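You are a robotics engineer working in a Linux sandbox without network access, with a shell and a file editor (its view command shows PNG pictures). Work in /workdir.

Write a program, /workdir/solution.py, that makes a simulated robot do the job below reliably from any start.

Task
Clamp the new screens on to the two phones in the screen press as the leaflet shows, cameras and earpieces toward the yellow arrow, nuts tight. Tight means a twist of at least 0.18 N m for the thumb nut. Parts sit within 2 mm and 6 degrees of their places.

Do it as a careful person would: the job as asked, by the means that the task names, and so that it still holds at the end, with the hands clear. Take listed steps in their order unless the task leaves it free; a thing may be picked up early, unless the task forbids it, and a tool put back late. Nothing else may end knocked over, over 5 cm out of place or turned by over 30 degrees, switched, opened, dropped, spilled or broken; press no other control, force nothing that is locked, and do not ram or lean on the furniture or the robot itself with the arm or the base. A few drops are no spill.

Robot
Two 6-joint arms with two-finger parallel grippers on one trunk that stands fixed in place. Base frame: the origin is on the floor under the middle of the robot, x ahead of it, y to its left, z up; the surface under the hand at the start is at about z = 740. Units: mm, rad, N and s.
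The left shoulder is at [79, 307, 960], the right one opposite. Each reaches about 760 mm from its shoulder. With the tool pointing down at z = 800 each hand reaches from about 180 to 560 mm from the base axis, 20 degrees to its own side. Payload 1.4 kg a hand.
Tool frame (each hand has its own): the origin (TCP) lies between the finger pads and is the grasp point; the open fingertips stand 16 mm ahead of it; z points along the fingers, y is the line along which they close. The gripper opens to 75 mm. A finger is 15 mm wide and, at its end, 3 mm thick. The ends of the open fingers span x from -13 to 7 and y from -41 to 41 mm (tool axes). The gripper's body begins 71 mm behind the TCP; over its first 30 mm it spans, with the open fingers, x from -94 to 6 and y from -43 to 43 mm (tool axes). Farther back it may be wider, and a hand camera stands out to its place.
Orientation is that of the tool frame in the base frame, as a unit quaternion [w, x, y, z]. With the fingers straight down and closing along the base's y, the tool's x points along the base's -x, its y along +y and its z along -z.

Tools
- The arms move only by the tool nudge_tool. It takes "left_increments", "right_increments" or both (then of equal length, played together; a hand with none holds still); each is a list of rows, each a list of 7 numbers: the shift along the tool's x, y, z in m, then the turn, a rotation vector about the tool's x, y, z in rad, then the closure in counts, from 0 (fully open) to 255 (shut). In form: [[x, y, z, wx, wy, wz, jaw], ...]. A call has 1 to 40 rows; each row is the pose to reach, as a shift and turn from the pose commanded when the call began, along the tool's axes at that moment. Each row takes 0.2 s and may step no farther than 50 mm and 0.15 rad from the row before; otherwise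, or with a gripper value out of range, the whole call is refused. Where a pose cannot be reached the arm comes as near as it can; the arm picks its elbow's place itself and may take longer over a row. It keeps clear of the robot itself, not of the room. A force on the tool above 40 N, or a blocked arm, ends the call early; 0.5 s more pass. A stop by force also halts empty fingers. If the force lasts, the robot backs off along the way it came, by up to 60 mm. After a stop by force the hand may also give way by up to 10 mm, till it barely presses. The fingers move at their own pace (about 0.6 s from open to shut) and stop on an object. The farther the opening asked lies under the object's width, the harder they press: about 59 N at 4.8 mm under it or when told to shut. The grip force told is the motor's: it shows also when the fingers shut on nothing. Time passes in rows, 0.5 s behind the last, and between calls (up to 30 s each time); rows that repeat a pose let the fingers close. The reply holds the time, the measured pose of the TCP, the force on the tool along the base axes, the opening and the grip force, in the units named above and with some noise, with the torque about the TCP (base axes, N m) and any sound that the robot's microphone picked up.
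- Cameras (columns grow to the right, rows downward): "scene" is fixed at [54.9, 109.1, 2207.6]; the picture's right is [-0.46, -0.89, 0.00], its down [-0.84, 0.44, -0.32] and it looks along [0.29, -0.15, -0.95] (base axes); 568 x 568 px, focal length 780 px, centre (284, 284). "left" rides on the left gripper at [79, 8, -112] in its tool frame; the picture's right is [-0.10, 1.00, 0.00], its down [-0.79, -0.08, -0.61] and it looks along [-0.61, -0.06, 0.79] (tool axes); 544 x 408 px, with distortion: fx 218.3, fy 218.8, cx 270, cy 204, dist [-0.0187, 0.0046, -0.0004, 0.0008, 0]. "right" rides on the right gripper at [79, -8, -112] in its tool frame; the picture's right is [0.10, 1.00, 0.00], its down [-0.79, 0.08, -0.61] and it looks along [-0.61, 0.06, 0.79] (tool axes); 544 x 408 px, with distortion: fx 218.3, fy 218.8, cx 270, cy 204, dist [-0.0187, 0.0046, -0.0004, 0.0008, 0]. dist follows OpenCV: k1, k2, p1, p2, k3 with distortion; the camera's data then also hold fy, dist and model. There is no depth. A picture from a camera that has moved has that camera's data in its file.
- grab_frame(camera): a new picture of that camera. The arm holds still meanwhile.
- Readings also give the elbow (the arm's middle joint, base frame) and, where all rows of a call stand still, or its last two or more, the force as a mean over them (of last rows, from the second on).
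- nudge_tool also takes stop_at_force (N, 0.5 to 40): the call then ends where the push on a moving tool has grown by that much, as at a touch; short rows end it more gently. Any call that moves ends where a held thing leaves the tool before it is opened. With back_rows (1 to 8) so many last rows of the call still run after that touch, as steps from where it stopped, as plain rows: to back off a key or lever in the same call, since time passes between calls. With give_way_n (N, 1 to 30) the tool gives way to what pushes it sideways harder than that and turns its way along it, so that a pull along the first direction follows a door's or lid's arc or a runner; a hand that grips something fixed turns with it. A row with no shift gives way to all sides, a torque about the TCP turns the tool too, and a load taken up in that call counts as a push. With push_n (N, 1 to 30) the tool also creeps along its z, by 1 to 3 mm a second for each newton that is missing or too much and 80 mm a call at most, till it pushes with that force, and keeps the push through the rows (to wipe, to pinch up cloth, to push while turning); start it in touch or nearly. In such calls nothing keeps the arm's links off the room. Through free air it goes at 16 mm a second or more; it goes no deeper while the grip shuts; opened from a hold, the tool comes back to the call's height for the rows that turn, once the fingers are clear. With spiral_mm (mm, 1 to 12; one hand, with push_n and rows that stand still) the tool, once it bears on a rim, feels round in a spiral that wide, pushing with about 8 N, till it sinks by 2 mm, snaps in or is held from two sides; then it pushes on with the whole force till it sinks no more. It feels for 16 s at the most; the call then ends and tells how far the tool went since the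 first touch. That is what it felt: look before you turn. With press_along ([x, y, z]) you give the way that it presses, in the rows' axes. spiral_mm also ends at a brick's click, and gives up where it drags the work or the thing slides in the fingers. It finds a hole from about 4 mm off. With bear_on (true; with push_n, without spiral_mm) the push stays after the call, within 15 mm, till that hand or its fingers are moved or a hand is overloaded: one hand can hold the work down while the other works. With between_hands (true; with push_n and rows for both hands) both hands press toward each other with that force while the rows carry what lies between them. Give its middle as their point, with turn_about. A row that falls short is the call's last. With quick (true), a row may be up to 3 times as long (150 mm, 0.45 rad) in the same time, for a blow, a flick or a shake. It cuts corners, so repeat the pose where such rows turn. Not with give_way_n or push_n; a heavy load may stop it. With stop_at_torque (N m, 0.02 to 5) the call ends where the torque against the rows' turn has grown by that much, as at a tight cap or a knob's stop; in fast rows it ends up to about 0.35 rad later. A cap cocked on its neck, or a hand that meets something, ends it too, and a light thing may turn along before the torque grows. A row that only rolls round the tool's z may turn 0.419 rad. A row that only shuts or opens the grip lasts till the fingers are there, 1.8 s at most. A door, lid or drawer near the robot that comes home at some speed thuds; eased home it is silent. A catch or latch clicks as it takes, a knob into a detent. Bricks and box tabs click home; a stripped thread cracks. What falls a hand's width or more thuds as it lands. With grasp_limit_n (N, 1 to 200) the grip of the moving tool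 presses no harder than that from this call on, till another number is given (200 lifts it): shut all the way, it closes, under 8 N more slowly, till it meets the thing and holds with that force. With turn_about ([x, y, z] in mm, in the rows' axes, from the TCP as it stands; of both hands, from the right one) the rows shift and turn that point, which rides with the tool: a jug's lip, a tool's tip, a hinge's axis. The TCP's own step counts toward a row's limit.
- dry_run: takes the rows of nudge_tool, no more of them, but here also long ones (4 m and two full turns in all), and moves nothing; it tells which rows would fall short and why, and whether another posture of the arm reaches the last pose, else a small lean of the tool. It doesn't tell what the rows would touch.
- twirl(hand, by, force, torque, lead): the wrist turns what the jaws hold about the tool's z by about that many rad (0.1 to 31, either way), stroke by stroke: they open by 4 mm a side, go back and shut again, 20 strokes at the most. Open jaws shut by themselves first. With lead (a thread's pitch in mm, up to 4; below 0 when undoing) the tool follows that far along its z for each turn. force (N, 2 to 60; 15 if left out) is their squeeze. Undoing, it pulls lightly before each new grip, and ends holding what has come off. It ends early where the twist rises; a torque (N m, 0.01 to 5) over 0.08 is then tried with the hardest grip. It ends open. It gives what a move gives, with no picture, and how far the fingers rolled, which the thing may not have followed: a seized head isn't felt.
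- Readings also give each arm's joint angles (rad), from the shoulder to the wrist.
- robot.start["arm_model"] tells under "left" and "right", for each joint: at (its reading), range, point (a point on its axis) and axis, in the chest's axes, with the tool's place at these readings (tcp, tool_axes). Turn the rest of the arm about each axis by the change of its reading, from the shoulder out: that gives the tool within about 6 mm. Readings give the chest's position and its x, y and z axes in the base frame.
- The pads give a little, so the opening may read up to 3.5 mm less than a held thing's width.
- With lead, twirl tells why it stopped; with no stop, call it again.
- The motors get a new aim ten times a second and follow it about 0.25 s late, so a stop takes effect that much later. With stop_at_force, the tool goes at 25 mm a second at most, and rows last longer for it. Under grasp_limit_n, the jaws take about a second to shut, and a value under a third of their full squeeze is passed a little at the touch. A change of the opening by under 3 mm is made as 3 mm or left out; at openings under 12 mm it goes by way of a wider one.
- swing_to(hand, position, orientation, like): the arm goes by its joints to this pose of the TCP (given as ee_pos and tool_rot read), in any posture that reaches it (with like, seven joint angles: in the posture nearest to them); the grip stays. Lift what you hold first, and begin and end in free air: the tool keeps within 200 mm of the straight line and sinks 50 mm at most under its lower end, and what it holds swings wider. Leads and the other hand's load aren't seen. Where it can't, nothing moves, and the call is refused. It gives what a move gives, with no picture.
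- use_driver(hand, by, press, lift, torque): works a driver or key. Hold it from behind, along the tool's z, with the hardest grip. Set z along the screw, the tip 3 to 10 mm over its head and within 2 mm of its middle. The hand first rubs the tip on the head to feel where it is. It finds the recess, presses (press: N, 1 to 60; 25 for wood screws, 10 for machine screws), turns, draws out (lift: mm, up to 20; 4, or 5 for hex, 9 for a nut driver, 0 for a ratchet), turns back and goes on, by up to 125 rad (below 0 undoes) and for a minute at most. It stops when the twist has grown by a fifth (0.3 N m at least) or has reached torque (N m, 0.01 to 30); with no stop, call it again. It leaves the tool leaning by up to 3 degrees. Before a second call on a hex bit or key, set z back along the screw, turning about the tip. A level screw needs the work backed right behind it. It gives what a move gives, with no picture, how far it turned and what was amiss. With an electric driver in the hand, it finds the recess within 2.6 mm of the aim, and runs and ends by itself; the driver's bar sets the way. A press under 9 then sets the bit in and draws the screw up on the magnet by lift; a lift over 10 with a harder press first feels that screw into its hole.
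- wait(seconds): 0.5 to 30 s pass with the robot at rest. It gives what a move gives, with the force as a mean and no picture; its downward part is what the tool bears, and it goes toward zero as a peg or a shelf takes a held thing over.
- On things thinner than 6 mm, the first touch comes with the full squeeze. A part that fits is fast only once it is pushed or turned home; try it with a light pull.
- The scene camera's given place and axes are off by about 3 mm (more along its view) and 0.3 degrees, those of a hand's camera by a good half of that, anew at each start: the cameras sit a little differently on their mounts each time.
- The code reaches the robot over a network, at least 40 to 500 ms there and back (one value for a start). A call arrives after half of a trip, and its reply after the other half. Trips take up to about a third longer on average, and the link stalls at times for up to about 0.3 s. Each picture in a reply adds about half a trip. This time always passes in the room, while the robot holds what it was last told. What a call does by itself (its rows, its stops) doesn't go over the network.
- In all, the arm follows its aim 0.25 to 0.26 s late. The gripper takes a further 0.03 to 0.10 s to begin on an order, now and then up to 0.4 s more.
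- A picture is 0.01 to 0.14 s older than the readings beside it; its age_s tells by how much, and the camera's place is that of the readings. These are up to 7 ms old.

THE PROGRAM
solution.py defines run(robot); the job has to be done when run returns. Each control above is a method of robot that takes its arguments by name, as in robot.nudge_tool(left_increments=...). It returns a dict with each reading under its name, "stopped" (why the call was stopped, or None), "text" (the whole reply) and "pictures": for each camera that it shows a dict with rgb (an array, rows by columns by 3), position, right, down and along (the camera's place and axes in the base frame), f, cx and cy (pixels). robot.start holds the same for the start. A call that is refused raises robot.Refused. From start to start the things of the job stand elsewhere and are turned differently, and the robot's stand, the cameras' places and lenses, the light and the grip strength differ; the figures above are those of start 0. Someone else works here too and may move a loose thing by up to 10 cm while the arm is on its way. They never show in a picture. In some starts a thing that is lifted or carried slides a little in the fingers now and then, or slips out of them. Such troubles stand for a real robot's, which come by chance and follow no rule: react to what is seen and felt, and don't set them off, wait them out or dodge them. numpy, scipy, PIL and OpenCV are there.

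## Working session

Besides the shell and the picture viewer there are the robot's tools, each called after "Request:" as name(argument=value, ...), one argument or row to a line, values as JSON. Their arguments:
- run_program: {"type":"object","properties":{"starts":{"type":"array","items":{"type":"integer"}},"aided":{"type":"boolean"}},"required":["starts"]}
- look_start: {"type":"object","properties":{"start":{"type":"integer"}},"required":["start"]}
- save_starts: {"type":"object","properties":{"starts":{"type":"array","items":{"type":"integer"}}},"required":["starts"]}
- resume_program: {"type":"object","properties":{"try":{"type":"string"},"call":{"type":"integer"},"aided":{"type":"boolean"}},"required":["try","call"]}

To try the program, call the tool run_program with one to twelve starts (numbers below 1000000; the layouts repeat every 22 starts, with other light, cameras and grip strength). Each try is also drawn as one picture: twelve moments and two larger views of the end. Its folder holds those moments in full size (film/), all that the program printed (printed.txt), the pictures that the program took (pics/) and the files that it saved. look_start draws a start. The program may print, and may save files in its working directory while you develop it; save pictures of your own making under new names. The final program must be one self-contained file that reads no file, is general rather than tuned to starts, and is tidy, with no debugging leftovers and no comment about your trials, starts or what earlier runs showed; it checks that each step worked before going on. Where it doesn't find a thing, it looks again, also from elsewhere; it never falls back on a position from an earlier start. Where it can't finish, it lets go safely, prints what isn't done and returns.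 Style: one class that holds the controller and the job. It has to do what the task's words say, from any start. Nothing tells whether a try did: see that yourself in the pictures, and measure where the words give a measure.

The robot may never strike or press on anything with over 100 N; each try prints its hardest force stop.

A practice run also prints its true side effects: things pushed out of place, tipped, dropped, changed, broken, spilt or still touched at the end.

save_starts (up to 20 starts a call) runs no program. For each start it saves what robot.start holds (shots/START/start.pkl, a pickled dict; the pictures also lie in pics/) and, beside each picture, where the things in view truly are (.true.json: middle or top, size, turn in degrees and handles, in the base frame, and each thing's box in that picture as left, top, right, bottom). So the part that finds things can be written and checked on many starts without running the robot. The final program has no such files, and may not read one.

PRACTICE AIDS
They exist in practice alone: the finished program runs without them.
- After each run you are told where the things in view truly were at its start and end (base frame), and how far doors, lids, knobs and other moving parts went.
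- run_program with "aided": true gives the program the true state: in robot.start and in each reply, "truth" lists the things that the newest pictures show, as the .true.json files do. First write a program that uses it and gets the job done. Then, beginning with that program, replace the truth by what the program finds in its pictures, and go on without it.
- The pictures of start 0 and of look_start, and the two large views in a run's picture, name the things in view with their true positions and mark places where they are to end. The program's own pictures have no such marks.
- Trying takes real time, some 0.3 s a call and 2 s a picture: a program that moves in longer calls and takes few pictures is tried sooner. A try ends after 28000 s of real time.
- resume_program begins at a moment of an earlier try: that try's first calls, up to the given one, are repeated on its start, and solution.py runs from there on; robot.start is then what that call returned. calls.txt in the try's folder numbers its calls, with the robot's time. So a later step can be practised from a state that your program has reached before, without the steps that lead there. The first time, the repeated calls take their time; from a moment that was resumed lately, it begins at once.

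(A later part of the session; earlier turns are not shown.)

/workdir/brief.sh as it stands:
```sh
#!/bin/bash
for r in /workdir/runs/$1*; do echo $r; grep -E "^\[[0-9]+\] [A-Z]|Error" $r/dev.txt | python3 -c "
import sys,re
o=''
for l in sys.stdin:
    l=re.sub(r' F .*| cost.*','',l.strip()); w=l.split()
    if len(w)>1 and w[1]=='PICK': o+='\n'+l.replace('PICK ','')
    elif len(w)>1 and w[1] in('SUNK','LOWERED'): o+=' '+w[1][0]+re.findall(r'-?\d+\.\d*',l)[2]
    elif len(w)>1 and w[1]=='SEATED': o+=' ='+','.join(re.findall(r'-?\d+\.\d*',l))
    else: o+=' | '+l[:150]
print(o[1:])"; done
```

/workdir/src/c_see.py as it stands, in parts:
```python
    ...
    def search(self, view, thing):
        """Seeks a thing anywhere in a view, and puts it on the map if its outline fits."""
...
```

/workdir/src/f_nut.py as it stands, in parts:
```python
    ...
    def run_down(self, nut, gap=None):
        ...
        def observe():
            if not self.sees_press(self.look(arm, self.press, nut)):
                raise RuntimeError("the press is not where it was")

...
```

Request:
run_program(
  starts=[3,4,6,9,11,13,15,18,19],
  aided=true,
)

```text
start 3: the program ran to its end; ended at 1121 s after 533 calls; force stops 0; side effects: none; picture: runs/034_start3/film.png
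truly, at the start (base frame, mm): screen press middle [451.0, -200.0, 778.0], turned -102.0 degrees; blue phone mould middle [542.0, -54.0, 757.0], turned -114.0 degrees; screenless blue phone middle [463.0, 112.0, 761.0], turned -104.0 degrees; black phone screen middle [610.0, 75.0, 759.0], turned -104.0 degrees; pressure pad middle [339.0, -16.0, 750.0], turned -80.0 degrees; pressure bar middle [256.0, -164.0, 751.0], turned -11.0 degrees; red phone mould middle [461.0, -355.0, 757.0], turned -96.0 degrees; screenless red phone middle [256.0, -435.0, 761.0], turned -103.0 degrees; white phone screen middle [404.0, -469.0, 759.0], turned -103.0 degrees; pressure pad middle [252.0, -325.0, 750.0], turned -108.0 degrees; pressure bar middle [311.0, -172.0, 751.0], turned -8.0 degrees; thumb nut middle [606.0, -212.0, 754.0], turned 142.0 degrees; thumb nut middle [596.0, -343.0, 754.0], turned -91.0 degrees; thumb nut middle [584.0, -288.0, 754.0], turned -136.0 degrees; thumb nut middle [541.0, -467.0, 754.0], turned -62.0 degrees; beige parts mat middle [330.0, -452.0, 752.0], turned -103.0 degrees
truly, at the end (base frame, mm): screen press middle [451.0, -200.0, 778.0], turned -102.0 degrees; blue phone mould middle [461.0, -156.0, 771.0], turned -102.0 degrees; screenless blue phone middle [472.0, 68.0, 756.0], turned -103.0 degrees; black phone screen middle [610.0, 75.0, 759.0], turned -104.0 degrees; pressure pad middle [339.0, -16.0, 750.0], turned -80.0 degrees; pressure bar middle [256.0, -164.0, 751.0], turned -11.0 degrees; red phone mould middle [441.0, -245.0, 771.0], turned -102.0 degrees; screenless red phone middle [441.0, -244.0, 772.0], turned -102.0 degrees; white phone screen middle [404.0, -469.0, 759.0], turned -103.0 degrees; pressure pad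 middle [252.0, -325.0, 750.0], turned -108.0 degrees; pressure bar middle [311.0, -172.0, 751.0], turned -8.0 degrees; thumb nut middle [606.0, -212.0, 754.0], turned 142.0 degrees; thumb nut middle [596.0, -343.0, 754.0], turned -91.0 degrees; thumb nut middle [584.0, -288.0, 754.0], turned -136.0 degrees; thumb nut middle [541.0, -467.0, 754.0], turned -62.0 degrees; beige parts mat middle [330.0, -452.0, 752.0], turned -103.0 degrees
truly, parts that move: return box inner wall turns from 90 (shut) to 0 (open) degrees: 0 at the start, 0 to 0 on the way, 0 at the end
Giving up: the right hand did not settle.
calls 533 real 931 cpu 34

start 4: the program ran to its end; ended at 1038 s after 479 calls; force stops 0; side effects: none; picture: runs/034_start4/film.png
truly, at the start (base frame, mm): screen press middle [469.0, -188.0, 764.0], turned -101.0 degrees; blue phone mould middle [526.0, -34.0, 744.0], turned -93.0 degrees; screenless blue phone middle [388.0, 105.0, 747.0], turned -100.0 degrees; black phone screen middle [538.0, 80.0, 745.0], turned -100.0 degrees; pressure pad middle [337.0, 4.0, 737.0], turned -105.0 degrees; pressure bar middle [270.0, -147.0, 738.0], turned -7.0 degrees; red phone mould middle [501.0, -352.0, 744.0], turned -103.0 degrees; screenless red phone middle [271.0, -449.0, 747.0], turned -99.0 degrees; white phone screen middle [421.0, -472.0, 745.0], turned -99.0 degrees; pressure pad middle [328.0, -321.0, 737.0], turned -110.0 degrees; pressure bar middle [333.0, -147.0, 738.0], turned -9.0 degrees; thumb nut middle [637.0, -148.0, 741.0], turned -87.0 degrees; thumb nut middle [664.0, -58.0, 741.0], turned -23.0 degrees; thumb nut middle [617.0, -199.0, 741.0], turned -71.0 degrees; thumb nut middle [604.0, -468.0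, 741.0], turned -17.0 degrees; return box right front ear middle [436.0, 378.0, 735.0], turned to 0.0 degrees (shut 90.0, open 0.0)
truly, at the end (base frame, mm): screen press middle [469.0, -188.0, 764.0], turned -101.0 degrees; blue phone mould middle [477.0, -142.0, 758.0], turned -101.0 degrees; screenless blue phone middle [477.0, -142.0, 758.0], turned -101.0 degrees; black phone screen middle [478.0, -142.0, 763.0], turned -101.0 degrees; pressure pad middle [477.0, -142.0, 768.0], turned -101.0 degrees; pressure bar middle [460.0, -233.0, 776.0], turned -101.0 degrees; red phone mould middle [460.0, -233.0, 758.0], turned -101.0 degrees; screenless red phone middle [459.0, -233.0, 758.0], turned -101.0 degrees; white phone screen middle [460.0, -233.0, 763.0], turned -101.0 degrees; pressure pad middle [459.0, -233.0, 768.0], turned -101.0 degrees; pressure bar middle [477.0, -143.0, 776.0], turned -101.0 degrees; thumb nut middle [556.0, -158.0, 795.0], turned -119.0 degrees; thumb nut middle [399.0, -128.0, 795.0], turned -36.0 degrees; thumb nut middle [539.0, -248.0, 795.0], turned -142.0 degrees; thumb nut middle [382.0, -218.0, 795.0], turned -16.0 degrees; beige parts mat middle [346.0, -461.0, 739.0], turned -99.0 degrees
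truly, parts that move: return box right front ear turns from 90 (shut) to 0 (open) degrees: 0 at the start, 0 to 0 on the way, 0 at the end; return box inner wall turns from 90 (shut) to 0 (open) degrees: 0 at the start, 0 to 0 on the way, 0 at the end
Both screens are clamped on, and all four nuts are tight.
calls 479 real 1133 cpu 94

start 6: the program ran to its end; ended at 1419 s after 680 calls; force stops 0; side effects: none; picture: runs/034_start6/film.png
truly, at the start (base frame, mm): screen press middle [420.0, -162.0, 765.0], turned -8.0 degrees; blue phone mould middle [502.0, -5.0, 745.0], turned -96.0 degrees; screenless blue phone middle [417.0, 127.0, 748.0], turned -90.0 degrees; black phone screen middle [569.0, 128.0, 746.0], turned -90.0 degrees; pressure pad middle [314.0, 19.0, 738.0], turned -112.0 degrees; pressure bar middle [203.0, -136.0, 739.0], turned -1.0 degrees; red phone mould middle [419.0, -314.0, 745.0], turned -99.0 degrees; screenless red phone middle [247.0, -412.0, 748.0], turned -98.0 degrees; white phone screen middle [398.0, -434.0, 746.0], turned -98.0 degrees; pressure pad middle [221.0, -281.0, 738.0], turned -98.0 degrees; pressure bar middle [291.0, -128.0, 739.0], turned -1.0 degrees; thumb nut middle [579.0, -104.0, 742.0], turned -106.0 degrees; thumb nut middle [547.0, -174.0, 742.0], turned -90.0 degrees; thumb nut middle [560.0, -322.0, 742.0], turned -163.0 degrees; thumb nut middle [439.0, -530.0, 742.0], turned 34.0 degrees; beige parts mat middle [322.0, -423.0, 740.0], turned -98.0 degrees
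truly, at the end (base frame, mm): screen press middle [420.0, -162.0, 765.0], turned -8.0 degrees; blue phone mould middle [374.0, -157.0, 759.0], turned -8.0 degrees; screenless blue phone middle [374.0, -157.0, 759.0], turned -8.0 degrees; black phone screen middle [374.0, -156.0, 764.0], turned -8.0 degrees; pressure pad middle [466.0, -170.0, 769.0], turned 172.0 degrees; pressure bar middle [290.0, -135.0, 739.0], turned -8.0 degrees; red phone mould middle [466.0, -170.0, 759.0], turned -8.0 degrees; screenless red phone middle [466.0, -169.0, 759.0], turned -8.0 degrees; white phone screen middle [466.0, -170.0, 764.0], turned -8.0 degrees; pressure pad middle [374.0, -157.0, 769.0], turned -8.0 degrees; pressure bar middle [466.0, -169.0, 777.0], turned -8.0 degrees; thumb nut middle [579.0, -104.0, 742.0], turned -106.0 degrees; thumb nut middle [547.0, -174.0, 742.0], turned -90.0 degrees; thumb nut middle [560.0, -322.0, 742.0], turned -163.0 degrees; thumb nut middle [439.0, -530.0, 742.0], turned 34.0 degrees; beige parts mat middle [323.0, -423.0, 740.0], turned -98.0 degrees
truly, parts that move: return box right front ear turns from 90 (shut) to 0 (open) degrees: 0 at the start, 0 to 0 on the way, 0 at the end; return box inner wall turns from 90 (shut) to 0 (open) degrees: 0 at the start, 0 to 0 on the way, 0 at the end
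Giving up: the bar has fallen over where neither hand can get at it.
calls 680 real 1799 cpu 147

start 9: the program ran to its end; ended at 970 s after 372 calls; force stops 0; side effects: none; picture: runs/034_start9/film.png
truly, at the start (base frame, mm): screen press middle [449.0, -138.0, 764.0], turned -104.0 degrees; blue phone mould middle [510.0, 25.0, 743.0], turned -100.0 degrees; screenless blue phone middle [472.0, 181.0, 747.0], turned -90.0 degrees; black phone screen middle [624.0, 182.0, 745.0], turned -90.0 degrees; pressure pad middle [310.0, 60.0, 736.0], turned -105.0 degrees; pressure bar middle [244.0, -72.0, 738.0], turned -5.0 degrees; red phone mould middle [459.0, -287.0, 743.0], turned -100.0 degrees; screenless red phone middle [264.0, -426.0, 747.0], turned -84.0 degrees; white phone screen middle [415.0, -411.0, 745.0], turned -84.0 degrees; pressure pad middle [267.0, -260.0, 736.0], turned -90.0 degrees; pressure bar middle [303.0, -98.0, 738.0], turned -16.0 degrees; thumb nut middle [629.0, -57.0, 741.0], turned -123.0 degrees; thumb nut middle [583.0, -218.0, 741.0], turned -75.0 degrees; thumb nut middle [668.0, 31.0, 741.0], turned -40.0 degrees; thumb nut middle [615.0, -168.0, 741.0], turned 115.0 degrees; green cable box middle [409.0, 338.0, 745.0], turned -103.0 degrees
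truly, at the end (base frame, mm): screen press middle [449.0, -138.0, 764.0], turned -104.0 degrees; blue phone mould middle [460.0, -93.0, 757.0], turned -104.0 degrees; screenless blue phone middle [460.0, -93.0, 758.0], turned -104.0 degrees; black phone screen middle [460.0, -93.0, 762.0], turned -104.0 degrees; pressure pad middle [460.0, -93.0, 767.0], turned 76.0 degrees; pressure bar middle [244.0, -72.0, 738.0], turned -5.0 degrees; red phone mould middle [437.0, -183.0, 757.0], turned -104.0 degrees; screenless red phone middle [437.0, -183.0, 758.0], turned -104.0 degrees; white phone screen middle [438.0, -183.0, 762.0], turned -104.0 degrees; pressure pad middle [437.0, -183.0, 767.0], turned -104.0 degrees; pressure bar middle [445.0, -138.0, 761.0], turned 76.0 degrees; thumb nut middle [629.0, -57.0, 741.0], turned -123.0 degrees; thumb nut middle [583.0, -218.0, 741.0], turned -75.0 degrees; thumb nut middle [668.0, 31.0, 741.0], turned -40.0 degrees; thumb nut middle [615.0, -168.0, 741.0], turned 115.0 degrees; beige parts mat middle [339.0, -419.0, 738.0], turned -84.0 degrees
truly, parts that move: return box right front ear turns from 90 (shut) to 0 (open) degrees: 0 at the start, 0 to 0 on the way, 0 at the end; return box inner wall turns from 90 (shut) to 0 (open) degrees: 0 at the start, 0 to 0 on the way, 0 at the end
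Giving up: the bar has fallen over where neither hand can get at it.
calls 372 real 957 cpu 89

start 11: the program ran to its end; ended at 982 s after 493 calls; force stops 0; side effects: none; picture: runs/034_start11/film.png
truly, at the start (base frame, mm): screen press middle [421.0, -76.0, 771.0], turned -92.0 degrees; blue phone mould middle [460.0, 66.0, 750.0], turned -95.0 degrees; screenless blue phone middle [325.0, 194.0, 754.0], turned -90.0 degrees; black phone screen middle [477.0, 193.0, 752.0], turned -90.0 degrees; pressure pad middle [270.0, 80.0, 743.0], turned -100.0 degrees; pressure bar middle [226.0, -77.0, 745.0], turned -6.0 degrees; red phone mould middle [489.0, -231.0, 750.0], turned -90.0 degrees; screenless red phone middle [290.0, -339.0, 754.0], turned -96.0 degrees; white phone screen middle [441.0, -355.0, 752.0], turned -96.0 degrees; pressure pad middle [305.0, -232.0, 743.0], turned -98.0 degrees; pressure bar middle [278.0, -72.0, 745.0], turned -2.0 degrees; thumb nut middle [607.0, 146.0, 748.0], turned -71.0 degrees; thumb nut middle [583.0, -322.0, 748.0], turned 83.0 degrees; thumb nut middle [597.0, 6.0, 748.0], turned 161.0 degrees; thumb nut middle [606.0, -104.0, 748.0], turned 166.0 degrees; green cable box middle [314.0, 377.0, 752.0], turned -94.0 degrees
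truly, at the end (base frame, mm): screen press middle [421.0, -76.0, 771.0], turned -92.0 degrees; blue phone mould middle [438.0, 5.0, 764.0], turned -88.0 degrees; screenless blue phone middle [325.0, 194.0, 754.0], turned -90.0 degrees; black phone screen middle [477.0, 193.0, 752.0], turned -90.0 degrees; pressure pad middle [270.0, 80.0, 743.0], turned -100.0 degrees; pressure bar middle [226.0, -77.0, 745.0], turned -6.0 degrees; red phone mould middle [420.0, -122.0, 764.0], turned -92.0 degrees; screenless red phone middle [290.0, -339.0, 754.0], turned -96.0 degrees; white phone screen middle [441.0, -355.0, 752.0], turned -96.0 degrees; pressure pad middle [305.0, -232.0, 743.0], turned -98.0 degrees; pressure bar middle [278.0, -72.0, 745.0], turned -2.0 degrees; thumb nut middle [607.0, 146.0, 748.0], turned -71.0 degrees; thumb nut middle [583.0, -322.0, 748.0], turned 83.0 degrees; thumb nut middle [597.0, 6.0, 748.0], turned 161.0 degrees; thumb nut middle [606.0, -104.0, 748.0], turned 166.0 degrees; green cable box middle [314.0, 377.0, 752.0], turned -94.0 degrees
Giving up: the right hand did not settle.
calls 493 real 1412 cpu 84

start 13: the program ran to its end; ended at 802 s after 374 calls; force stops 0; side effects: none; picture: runs/034_start13/film.png
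truly, at the start (base frame, mm): screen press middle [409.0, -101.0, 775.0], turned -99.0 degrees; blue phone mould middle [471.0, 93.0, 754.0], turned -101.0 degrees; screenless blue phone middle [394.0, 226.0, 758.0], turned -103.0 degrees; black phone screen middle [542.0, 193.0, 756.0], turned -103.0 degrees; pressure pad middle [270.0, 74.0, 747.0], turned -93.0 degrees; pressure bar middle [223.0, -87.0, 749.0], turned -7.0 degrees; red phone mould middle [508.0, -288.0, 754.0], turned -102.0 degrees; screenless red phone middle [364.0, -383.0, 758.0], turned -108.0 degrees; white phone screen middle [509.0, -430.0, 756.0], turned -108.0 degrees; pressure pad middle [233.0, -246.0, 747.0], turned 89.0 degrees; pressure bar middle [273.0, -79.0, 749.0], turned -8.0 degrees; thumb nut middle [610.0, 11.0, 752.0], turned -42.0 degrees; thumb nut middle [527.0, -216.0, 752.0], turned -89.0 degrees; thumb nut middle [549.0, -134.0, 752.0], turned -67.0 degrees; thumb nut middle [605.0, -76.0, 752.0], turned 73.0 degrees; green cable box middle [357.0, 364.0, 756.0], turned -101.0 degrees
truly, at the end (base frame, mm): screen press middle [409.0, -101.0, 775.0], turned -99.0 degrees; blue phone mould middle [416.0, -55.0, 768.0], turned -99.0 degrees; screenless blue phone middle [416.0, -55.0, 769.0], turned -99.0 degrees; black phone screen middle [416.0, -55.0, 774.0], turned -99.0 degrees; pressure pad middle [416.0, -55.0, 778.0], turned -99.0 degrees; pressure bar middle [223.0, -87.0, 749.0], turned -7.0 degrees; red phone mould middle [402.0, -146.0, 768.0], turned -99.0 degrees; screenless red phone middle [402.0, -146.0, 769.0], turned -99.0 degrees; white phone screen middle [402.0, -146.0, 774.0], turned -99.0 degrees; pressure pad middle [402.0, -146.0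, 778.0], turned 81.0 degrees; pressure bar middle [413.0, -56.0, 811.0], turned -98.0 degrees; thumb nut middle [610.0, 11.0, 752.0], turned -42.0 degrees; thumb nut middle [527.0, -216.0, 752.0], turned -88.0 degrees; thumb nut middle [549.0, -134.0, 752.0], turned -67.0 degrees; thumb nut middle [605.0, -76.0, 752.0], turned 73.0 degrees; green cable box middle [357.0, 364.0, 756.0], turned -101.0 degrees
truly, parts that move: return box right front ear turns from 90 (shut) to 0 (open) degrees: 0 at the start, 0 to 0 on the way, 0 at the end
Giving up: the bar has fallen over where neither hand can get at it.
calls 374 real 812 cpu 84

start 15: the program ran to its end; ended at 1914 s after 877 calls; force stops 0; side effects: none; picture: runs/034_start15/film.png
truly, at the start (base frame, mm): screen press middle [475.0, -49.0, 777.0], turned -90.0 degrees; blue phone mould middle [521.0, 110.0, 756.0], turned -93.0 degrees; screenless blue phone middle [382.0, 277.0, 760.0], turned -110.0 degrees; black phone screen middle [525.0, 224.0, 758.0], turned -110.0 degrees; pressure pad middle [330.0, 119.0, 749.0], turned -95.0 degrees; pressure bar middle [275.0, -40.0, 751.0], turned -2.0 degrees; red phone mould middle [527.0, -216.0, 756.0], turned -88.0 degrees; screenless red phone middle [320.0, -332.0, 760.0], turned -89.0 degrees; white phone screen middle [472.0, -330.0, 758.0], turned -89.0 degrees; pressure pad middle [324.0, -199.0, 749.0], turned -101.0 degrees; pressure bar middle [333.0, -35.0, 751.0], turned -1.0 degrees; thumb nut middle [655.0, 42.0, 754.0], turned -87.0 degrees; thumb nut middle [719.0, 137.0, 754.0], turned 91.0 degrees; thumb nut middle [633.0, -14.0, 754.0], turned 169.0 degrees; thumb nut middle [599.0, -313.0,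 754.0], turned -168.0 degrees; beige parts mat middle [396.0, -331.0, 751.0], turned -89.0 degrees
truly, at the end (base frame, mm): screen press middle [475.0, -49.0, 777.0], turned -90.0 degrees; blue phone mould middle [475.0, -3.0, 770.0], turned -89.0 degrees; screenless blue phone middle [475.0, -3.0, 771.0], turned -89.0 degrees; black phone screen middle [475.0, -3.0, 776.0], turned -89.0 degrees; pressure pad middle [474.0, -3.0, 780.0], turned -89.0 degrees; pressure bar middle [475.0, -95.0, 789.0], turned -90.0 degrees; red phone mould middle [475.0, -96.0, 770.0], turned -90.0 degrees; screenless red phone middle [475.0, -96.0, 771.0], turned -90.0 degrees; white phone screen middle [475.0, -96.0, 776.0], turned -90.0 degrees; pressure pad middle [475.0, -96.0, 780.0], turned -90.0 degrees; pressure bar middle [475.0, -4.0, 789.0], turned -90.0 degrees; thumb nut middle [555.0, -3.0, 808.0], turned 124.0 degrees; thumb nut middle [395.0, -4.0, 808.0], turned 9.0 degrees; thumb nut middle [555.0, -95.0, 808.0], turned -160.0 degrees; thumb nut middle [395.0, -96.0, 808.0], turned 82.0 degrees; green cable box middle [379.0, 412.0, 758.0], turned -96.0 degrees
truly, parts that move: return box right front ear turns from 90 (shut) to 0 (open) degrees: 0 at the start, 0 to 0 on the way, 0 at the end
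Both screens are clamped on, and all four nuts are tight.
calls 877 real 2088 cpu 169

start 18: the program ran to its end; ended at 703 s after 319 calls; force stops 0; side effects: none; picture: runs/034_start18/film.png
truly, at the start (base frame, mm): screen press middle [433.0, -213.0, 774.0], turned -100.0 degrees; blue phone mould middle [507.0, -56.0, 754.0], turned -99.0 degrees; screenless blue phone middle [449.0, 67.0, 757.0], turned -102.0 degrees; black phone screen middle [598.0, 36.0, 755.0], turned -102.0 degrees; pressure pad middle [333.0, -24.0, 747.0], turned -111.0 degrees; pressure bar middle [239.0, -182.0, 748.0], turned -14.0 degrees; red phone mould middle [417.0, -378.0, 754.0], turned -107.0 degrees; screenless red phone middle [289.0, -491.0, 757.0], turned -112.0 degrees; white phone screen middle [430.0, -549.0, 755.0], turned -112.0 degrees; pressure pad middle [229.0, -344.0, 747.0], turned -99.0 degrees; pressure bar middle [294.0, -179.0, 748.0], turned -14.0 degrees; thumb nut middle [586.0, -291.0, 751.0], turned -103.0 degrees; thumb nut middle [554.0, -383.0, 751.0], turned 158.0 degrees; thumb nut middle [590.0, -188.0, 751.0], turned 16.0 degrees; thumb nut middle [593.0, -243.0, 751.0], turned -100.0 degrees; beige parts mat middle [359.0, -520.0, 749.0], turned -112.0 degrees
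truly, at the end (base frame, mm): screen press middle [433.0, -213.0, 774.0], turned -100.0 degrees; blue phone mould middle [440.0, -167.0, 768.0], turned -101.0 degrees; screenless blue phone middle [440.0, -167.0, 768.0], turned -101.0 degrees; black phone screen middle [440.0, -167.0, 773.0], turned -101.0 degrees; pressure pad middle [440.0, -167.0, 778.0], turned -100.0 degrees; pressure bar middle [330.0, -24.0, 758.0], turned 143.0 degrees; red phone mould middle [424.0, -258.0, 768.0], turned -100.0 degrees; screenless red phone middle [423.0, -258.0, 768.0], turned -100.0 degrees; white phone screen middle [424.0, -258.0, 773.0], turned -101.0 degrees; pressure pad middle [424.0, -258.0, 778.0], turned -100.0 degrees; pressure bar middle [440.0, -167.0, 786.0], turned -100.0 degrees; thumb nut middle [586.0, -291.0, 751.0], turned -103.0 degrees; thumb nut middle [554.0, -383.0, 751.0], turned 158.0 degrees; thumb nut middle [590.0, -188.0, 751.0], turned 16.0 degrees; thumb nut middle [593.0, -243.0, 751.0], turned -100.0 degrees; beige parts mat middle [359.0, -520.0, 749.0], turned -112.0 degrees
truly, parts that move: return box inner wall turns from 90 (shut) to 0 (open) degrees: 0 at the start, 0 to 0 on the way, 0 at the end
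Giving up: the bar has fallen over where neither hand can get at it.
calls 319 real 766 cpu 66

start 19: the program ran to its end; ended at 1175 s after 580 calls; force stops 0; side effects: none; picture: runs/034_start19/film.png
truly, at the start (base frame, mm): screen press middle [457.0, -84.0, 773.0], turned -93.0 degrees; blue phone mould middle [520.0, 76.0, 752.0], turned -94.0 degrees; screenless blue phone middle [379.0, 243.0, 756.0], turned -109.0 degrees; black phone screen middle [522.0, 193.0, 754.0], turned -109.0 degrees; pressure pad middle [347.0, 99.0, 745.0], turned -101.0 degrees; pressure bar middle [274.0, -46.0, 747.0], turned -3.0 degrees; red phone mould middle [480.0, -240.0, 752.0], turned -101.0 degrees; screenless red phone middle [378.0, -353.0, 756.0], turned -106.0 degrees; white phone screen middle [523.0, -396.0, 754.0], turned -106.0 degrees; pressure pad middle [278.0, -216.0, 745.0], turned -91.0 degrees; pressure bar middle [323.0, -65.0, 747.0], turned -6.0 degrees; thumb nut middle [663.0, 181.0, 750.0], turned 149.0 degrees; thumb nut middle [650.0, -17.0, 750.0], turned 61.0 degrees; thumb nut middle [593.0, -133.0, 750.0], turned -75.0 degrees; thumb nut middle [613.0, -216.0, 750.0], turned 178.0 degrees; beige parts mat middle [451.0, -375.0, 747.0], turned -106.0 degrees
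truly, at the end (base frame, mm): screen press middle [457.0, -84.0, 773.0], turned -93.0 degrees; blue phone mould middle [458.0, -38.0, 766.0], turned -93.0 degrees; screenless blue phone middle [458.0, -38.0, 767.0], turned -93.0 degrees; black phone screen middle [458.0, -38.0, 772.0], turned -93.0 degrees; pressure pad middle [459.0, -38.0, 776.0], turned -93.0 degrees; pressure bar middle [458.0, -39.0, 785.0], turned -93.0 degrees; red phone mould middle [454.0, -131.0, 766.0], turned -93.0 degrees; screenless red phone middle [454.0, -131.0, 767.0], turned -93.0 degrees; white phone screen middle [454.0, -131.0, 772.0], turned -93.0 degrees; pressure pad middle [454.0, -131.0, 777.0], turned -93.0 degrees; pressure bar middle [454.0, -131.0, 785.0], turned 87.0 degrees; thumb nut middle [379.0, -35.0, 804.0], turned 159.0 degrees; thumb nut middle [539.0, -42.0, 804.0], turned -44.0 degrees; thumb nut middle [535.0, -134.0, 804.0], turned 102.0 degrees; thumb nut middle [375.0, -127.0, 804.0], turned -168.0 degrees; green cable box middle [394.0, 380.0, 754.0], turned -99.0 degrees
Both screens are clamped on, and all four nuts are tight.
calls 580 real 1343 cpu 128
```

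```bash
cd /workdir && cat > drops.sh <<'E'
#!/bin/bash
# drops.sh RUN: only the parts that had trouble
./brief.sh $1 | python3 -c "
import sys,re
L=[l.rstrip() for l in sys.stdin]; prev=False; last=None;n=0
for l in L:
    hot=bool(re.search('DROP|TROUBLE|HITCH',l))
    if l.startswith('/'): print('\n##',l[-10:],end=''); prev=False; continue
    if hot or prev:
        l=re.sub(r' \| \[\d+\] TROUBLE dropped| \| \[\d+\] HITCH dropped|=[-\d.,]+| \| \[\d+\] TURN.*','',l); l=re.sub(r'TROUBLE the |HITCH the ','!',l); l=re.sub(r' +',' ',l)
        l=l.replace('has fallen over where neither hand can get at it','FALLEN').replace('is not where it was','gone').replace('hand did not settle','unsettled').replace(' lean ','/').replace('. ',' ').replace('.]',']')
        l=re.sub(r'(\| \[\d+\] !(\w+ FALLEN) ?){2,}',r'| \2 xN',l)
        k=re.sub(r'[-\d]+','',l)
        n=n+1 if k==last else 0; last=k
        print('\n'+l[:230] if n<1 or 'DROP' in l else ' +',end='')
    prev=hot
print()"
E
chmod +x drops.sh; ./drops.sh 034
```

```text
## 34_start11
[14] red mould right/5 | [24] DROP red mould [ 28 -79 72]
[27] red mould right/5 S-5.5 L25.7 L0.5 
[47] blue mould left/10 | [57] DROP blue mould [ 1 47 75]
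[60] blue mould right/18 | [99] !right unsettled + + + + + + + +
[412] blue mould left/0 | [451] !left unsettled
[452] blue mould right/27 | [491] !right unsettled
## 34_start13
[14] red mould right/5 | [24] DROP red mould [ 16 -56 73]
[27] red mould right/20 S-4.5 L29.5 L0.7 
[53] blue mould left/15 | [61] DROP blue mould [-1 47 74]
[82] blue mould right/0 | [91] DOWN [ 505 -289 24]
[123] red phone right/5 | [130] DROP red phone [ 0 -131 26]
[133] red phone right/0 L2.2 
[155] blue phone left/15 | [167] DROP blue phone [ -2 132 24]
[170] blue phone right/5 L1 
[195] white screen right/5 | [202] DROP white screen [ -0 -131 26]
[205] white screen right/5 L2.6 
[247] black screen left/15 | [257] DROP black screen [ -1 132 22]
[260] black screen right/5 L2.5 
[279] pad right/0 | [286] DROP pad [ -1 131 23]
[289] pad right/10 L1.5 
[305] pad right/-10 | [312] DROP pad [ -19 -134 27]
[315] pad right/5 L1.7 
[331] bar right/5 | [339] DROP bar [-0 45 74] | bar FALLEN xN
## 34_start15
[14] red mould right/5 | [26] DROP red mould [ 8 -55 74]
[31] red mould right/5 S-3.9 L34.6 L30.7 L21.5 L1.9 L2.1 L1.9 L1.9 L2 L1.8 L1.9 L1.8 L1.9 L1.8 L1.8 | [77] !red mould is stuck S-3.9 L34.8 L19 L1.9 L1.8 L1.9 L2 L2.1 L1.9 L1.8 L2 L2 L1.8 L2 L1.8 | [113] !red mould is stuck S-5.6 L
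[160] red mould right/5 S-4.9 L34.1 L20.7 L2.1 L2.1 L2.3 L2.3 L2.2 L2.4 L2.3 L2.4 L2.4 L2.4 L2.4 L2.4 | [208] !red mould is stuck S-3.5 L35 L34.9 L22.2 L2.2 L2.3 L2.3 L2.3 L2.1 L2.4 L2.3 L2.2 L2.4 L2.3 L2.6 | [244] !red mould is s
[285] red mould right/15 S-4.9 L34.9 L27.7 L0.5 
[317] blue mould left/15 | [325] DROP blue mould [-2 46 77]
[328] blue mould left/25 S-2.3 L35 L34.9 L27.1 L0.4 
[476] pad right/5 | [484] DROP pad [ -13 -132 21]
[487] pad right/5 L0.7 
[515] pad right/15 | [524] DROP pad [ 0 131 25]
[528] pad left/15 L1.5 
[548] bar right/5 | [558] DROP bar [-145 9 73] | [560] !right arm fell short
[566] bar left/0 | [578] !fingers missed the bar
[580] bar left/9 | [584] !bar gone
[587] bar right/5 S-5.2 L0.4 
[610] bar right/15 | [623] DROP bar [-22 44 77]
[626] bar right/15 S-3.5 L10.9 L0.5 
[690] nut left/42 | [705] DOWN [ 325 -201 -0] | [706] DROP nut [ -85 -129 26]
[710] nut right/9 | [718] DOWN [ 442 -185 -0]
[830] nut left/46 | [847] DOWN [ 325 -201 -0] | [848] DROP nut [-151 -153 18]
[852] nut right/5 S-6.5 L0.4 
## 34_start18
[195] bar right/5 | [205] DROP bar [ 1 44 76]
[208] bar right/5 S-4.8 L10.8 L0.5 
[234] bar right/5 | [241] DROP bar [-23 -33 74]
[244] bar right/27 | [250] DOWN [333 -20 12] | bar FALLEN xN
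[306] bar right/45 | [308] !bar gone | [317] !bar FALLEN
## 34_start19
[195] bar right/5 | [204] DROP bar [-73 -11 72]
[211] bar left/0 | [222] DOWN [348 101 15]
[277] nut right/30 | [290] DROP nut [ 85 -45 74]
[293] nut right/42 | [307] DOWN [ 479 -241 0]
[381] nut right/25 | [394] DROP nut [-78 -46 76]
[397] nut right/5 | [401] !nut gone
[404] nut right/5 S-4.7 L-0.1 
[451] nut left/42 | [463] DOWN [ 276 -216 -0] | [464] DROP nut [-168 -146 20]
[468] nut right/25 S-0.4 S-0.5 S-0.6 S1.9 S-6.5 L-0.5 
## 034_start3
[91] blue phone left/40 | [99] DROP blue phone [-18 229 24]
[102] blue phone right/10 | [141] !right unsettled + + + + + + + + + +
## 034_start4
[135] black screen left/40 | [138] !black screen gone
[141] black screen right/40 | [156] DOWN [ 422 -473 11]
[214] bar right/5 | [216] !bar gone
[219] bar right/5 | [228] DROP bar [-2 47 76]
[231] bar right/10 S-6.9 L11 L1 
[277] nut right/30 | [290] DROP nut [ 80 -48 73]
[293] nut right/-45 | [299] DOWN [330 -7 13]
## 034_start6
[14] red mould right/5 | [17] !red mould gone
[20] red mould right/5 | [27] DROP red mould [ -1 -45 76]
[38] red mould right/0 | [44] DOWN [ 415 -348 28]
[107] red phone right/-10 | [116] DROP red phone [-28 -46 76]
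[123] red phone right/5 L1 
[144] blue phone right/30 | [154] DROP blue phone [ 7 41 81]
[157] blue phone right/5 L1.2 
[176] white screen right/5 | [185] DROP white screen [ -6 -47 74]
[188] white screen right/5 L3 
[211] black screen left/15 | [218] DOWN [411 127 11] | [219] DROP black screen [291 -58 25]
[222] black screen left/15 | [236] DOWN [411 127 11]
[522] pad right/-20 | [531] DROP pad [ -2 133 25]
[534] pad right/5 L0.8 
[550] bar right/5 | [559] DROP bar [ 2 -42 77]
[562] bar right/0 S-3.5 L11 L1.8 L0.3 | [598] DRAG bar [ 199.3 -138.8 733.5] [50 0]
[608] bar right/-5 | [609] !right arm fell short
[610] bar right/-15 | [619] DROP bar [ 1 45 78]
[622] bar right/-9 | [624] !bar gone
[627] bar right/-27 | [629] !bar gone | bar FALLEN xN
## 034_start9
[14] red mould right/5 | [24] DROP red mould [ 0 -46 77]
[41] red mould right/36 | [47] DOWN [ 457 -289 16]
[161] blue phone left/25 | [173] DROP blue phone [ -1 131 28]
[176] blue phone right/15 L0.7 
[223] black screen left/30 | [233] DROP black screen [ -1 131 23]
[236] black screen right/15 L3.6 
[257] pad right/5 | [267] DROP pad [ -6 134 37]
[270] pad right/10 L2.1 
[290] pad right/-5 | [297] DROP pad [ -9 -131 26]
[300] pad right/5 L0.9 
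[324] bar right/5 | [333] DROP bar [ -3 -47 71]
[336] bar right/45 | [338] !bar gone | bar FALLEN xN
```

```bash
cd /workdir && for a in "3 102 118" "11 58 76"; do set -- $a; awk -F'[][]' -v a=$2 -v b=$3 '$2>=a && $2<=b' runs/034_start$1/dev.txt | grep -E "servo|PICK" | cut -c1-120; done; python3 exp/ov.py 034_start3:114 034_start11:72 034_start13:343 034_start6:629; python3 -c "
import cv2; im=cv2.imread('/workdir/v/a.png'); cv2.imwrite('/workdir/v/a.png', cv2.resize(im,None,fx=.85,fy=.85,interpolation=cv2.INTER_AREA))"
```

```text
[102] PICK blue phone right lean 10 cost 12 [-1.8  0.  17.3] at [473.5  70.8 750.9]
[107]    servo tool [ 2.2  3.1 -3.  -0.1 -0.1 -0.3] 3.7
[109]    servo tool [ 0.8  1.5 -3.1 -0.1  0.2  0.1] 3.9
[111]    servo tool [-1.5  2.1 -2.7 -0.3 -0.3  0. ] 3.4
[113]    servo tool [-2.   2.4 -2.7 -0.7 -0.1 -0.1] 3.4
[115]    servo tool [ 0.1 -0.1 -3.2  0.1  0.2 -0.2] 4.0
[117]    servo tool [-1.   1.3 -2.7  0.1 -0.2 -0.1] 3.4
[60] PICK blue mould right lean 18 cost 14 [-3.6 -0.2 -5.3] at [440.8   6.6 759.5]
[65]    servo tool [-1.6  3.8 -3.8  0.2 -0.1 -0.2] 3.2
[67]    servo tool [-9.3  1.  -0.1 -1.9  2.8 -0.4] 1.6
[69]    servo tool [-3.5 -2.6 -1.5  0.9 -0.2  0.1] 1.3
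[71]    servo tool [-0.6 -3.2 -2.7  0.9 -0.4 -0.4] 2.3
[73]    servo tool [ 4.3 -1.9 -5.5  0.8 -0.9 -0.2] 4.6
[75]    servo tool [ 2.3  0.2 -5.1  0.2  0.9 -0.5] 4.3
```

View /workdir/v/a.png

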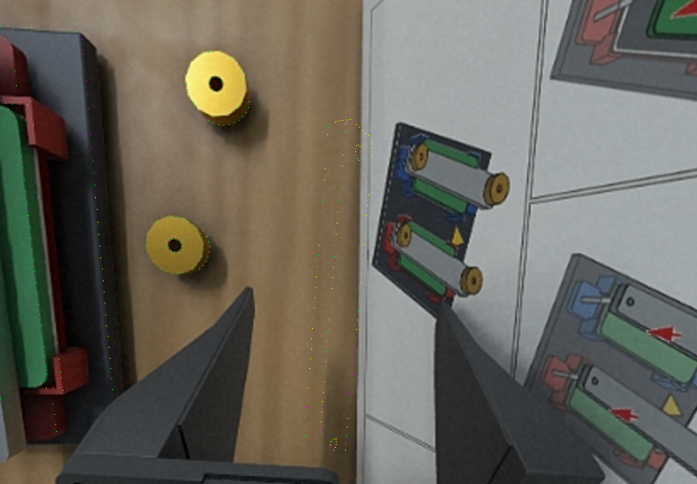

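```bash
cd /workdir && grep -m2 -A3 "DROP bar" runs/034_start13/dev.txt | cut -c1-100; grep " see " runs/034_start13/dev.txt | awk -F'[][]' '$2>339' | head -1 | cut -c1-30;  grep " see " runs/034_start18/dev.txt | awk -F'[][]' '$2>241' | head -12 | cut -c1-6 | tr '\n' ' '; python3 exp/ov.py 034_start3:115 034_start11:73 034_start13:342 034_start18:248; python3 -c "
import cv2; im=cv2.imread('/workdir/v/a.png'); cv2.imwrite('/workdir/v/a.png', cv2.resize(im,None,fx=.85,fy=.85,interpolation=cv2.INTER_AREA))"
```

```text
[339] DROP bar [-0. 45. 74.]
[339]       drive r 44 want [-291  252 -802  553 -112 1295] miss [ 0  5  2 -9 -1 -4] sag [  0  -3   
[339] HITCH dropped
[339] TROUBLE dropped
[342]       see pre:0.96/0 blu
[244]  [246]  [248]  [250]  [253]  [255]  [260]  [263]  [265]  [267]  [270]  [272]  
```

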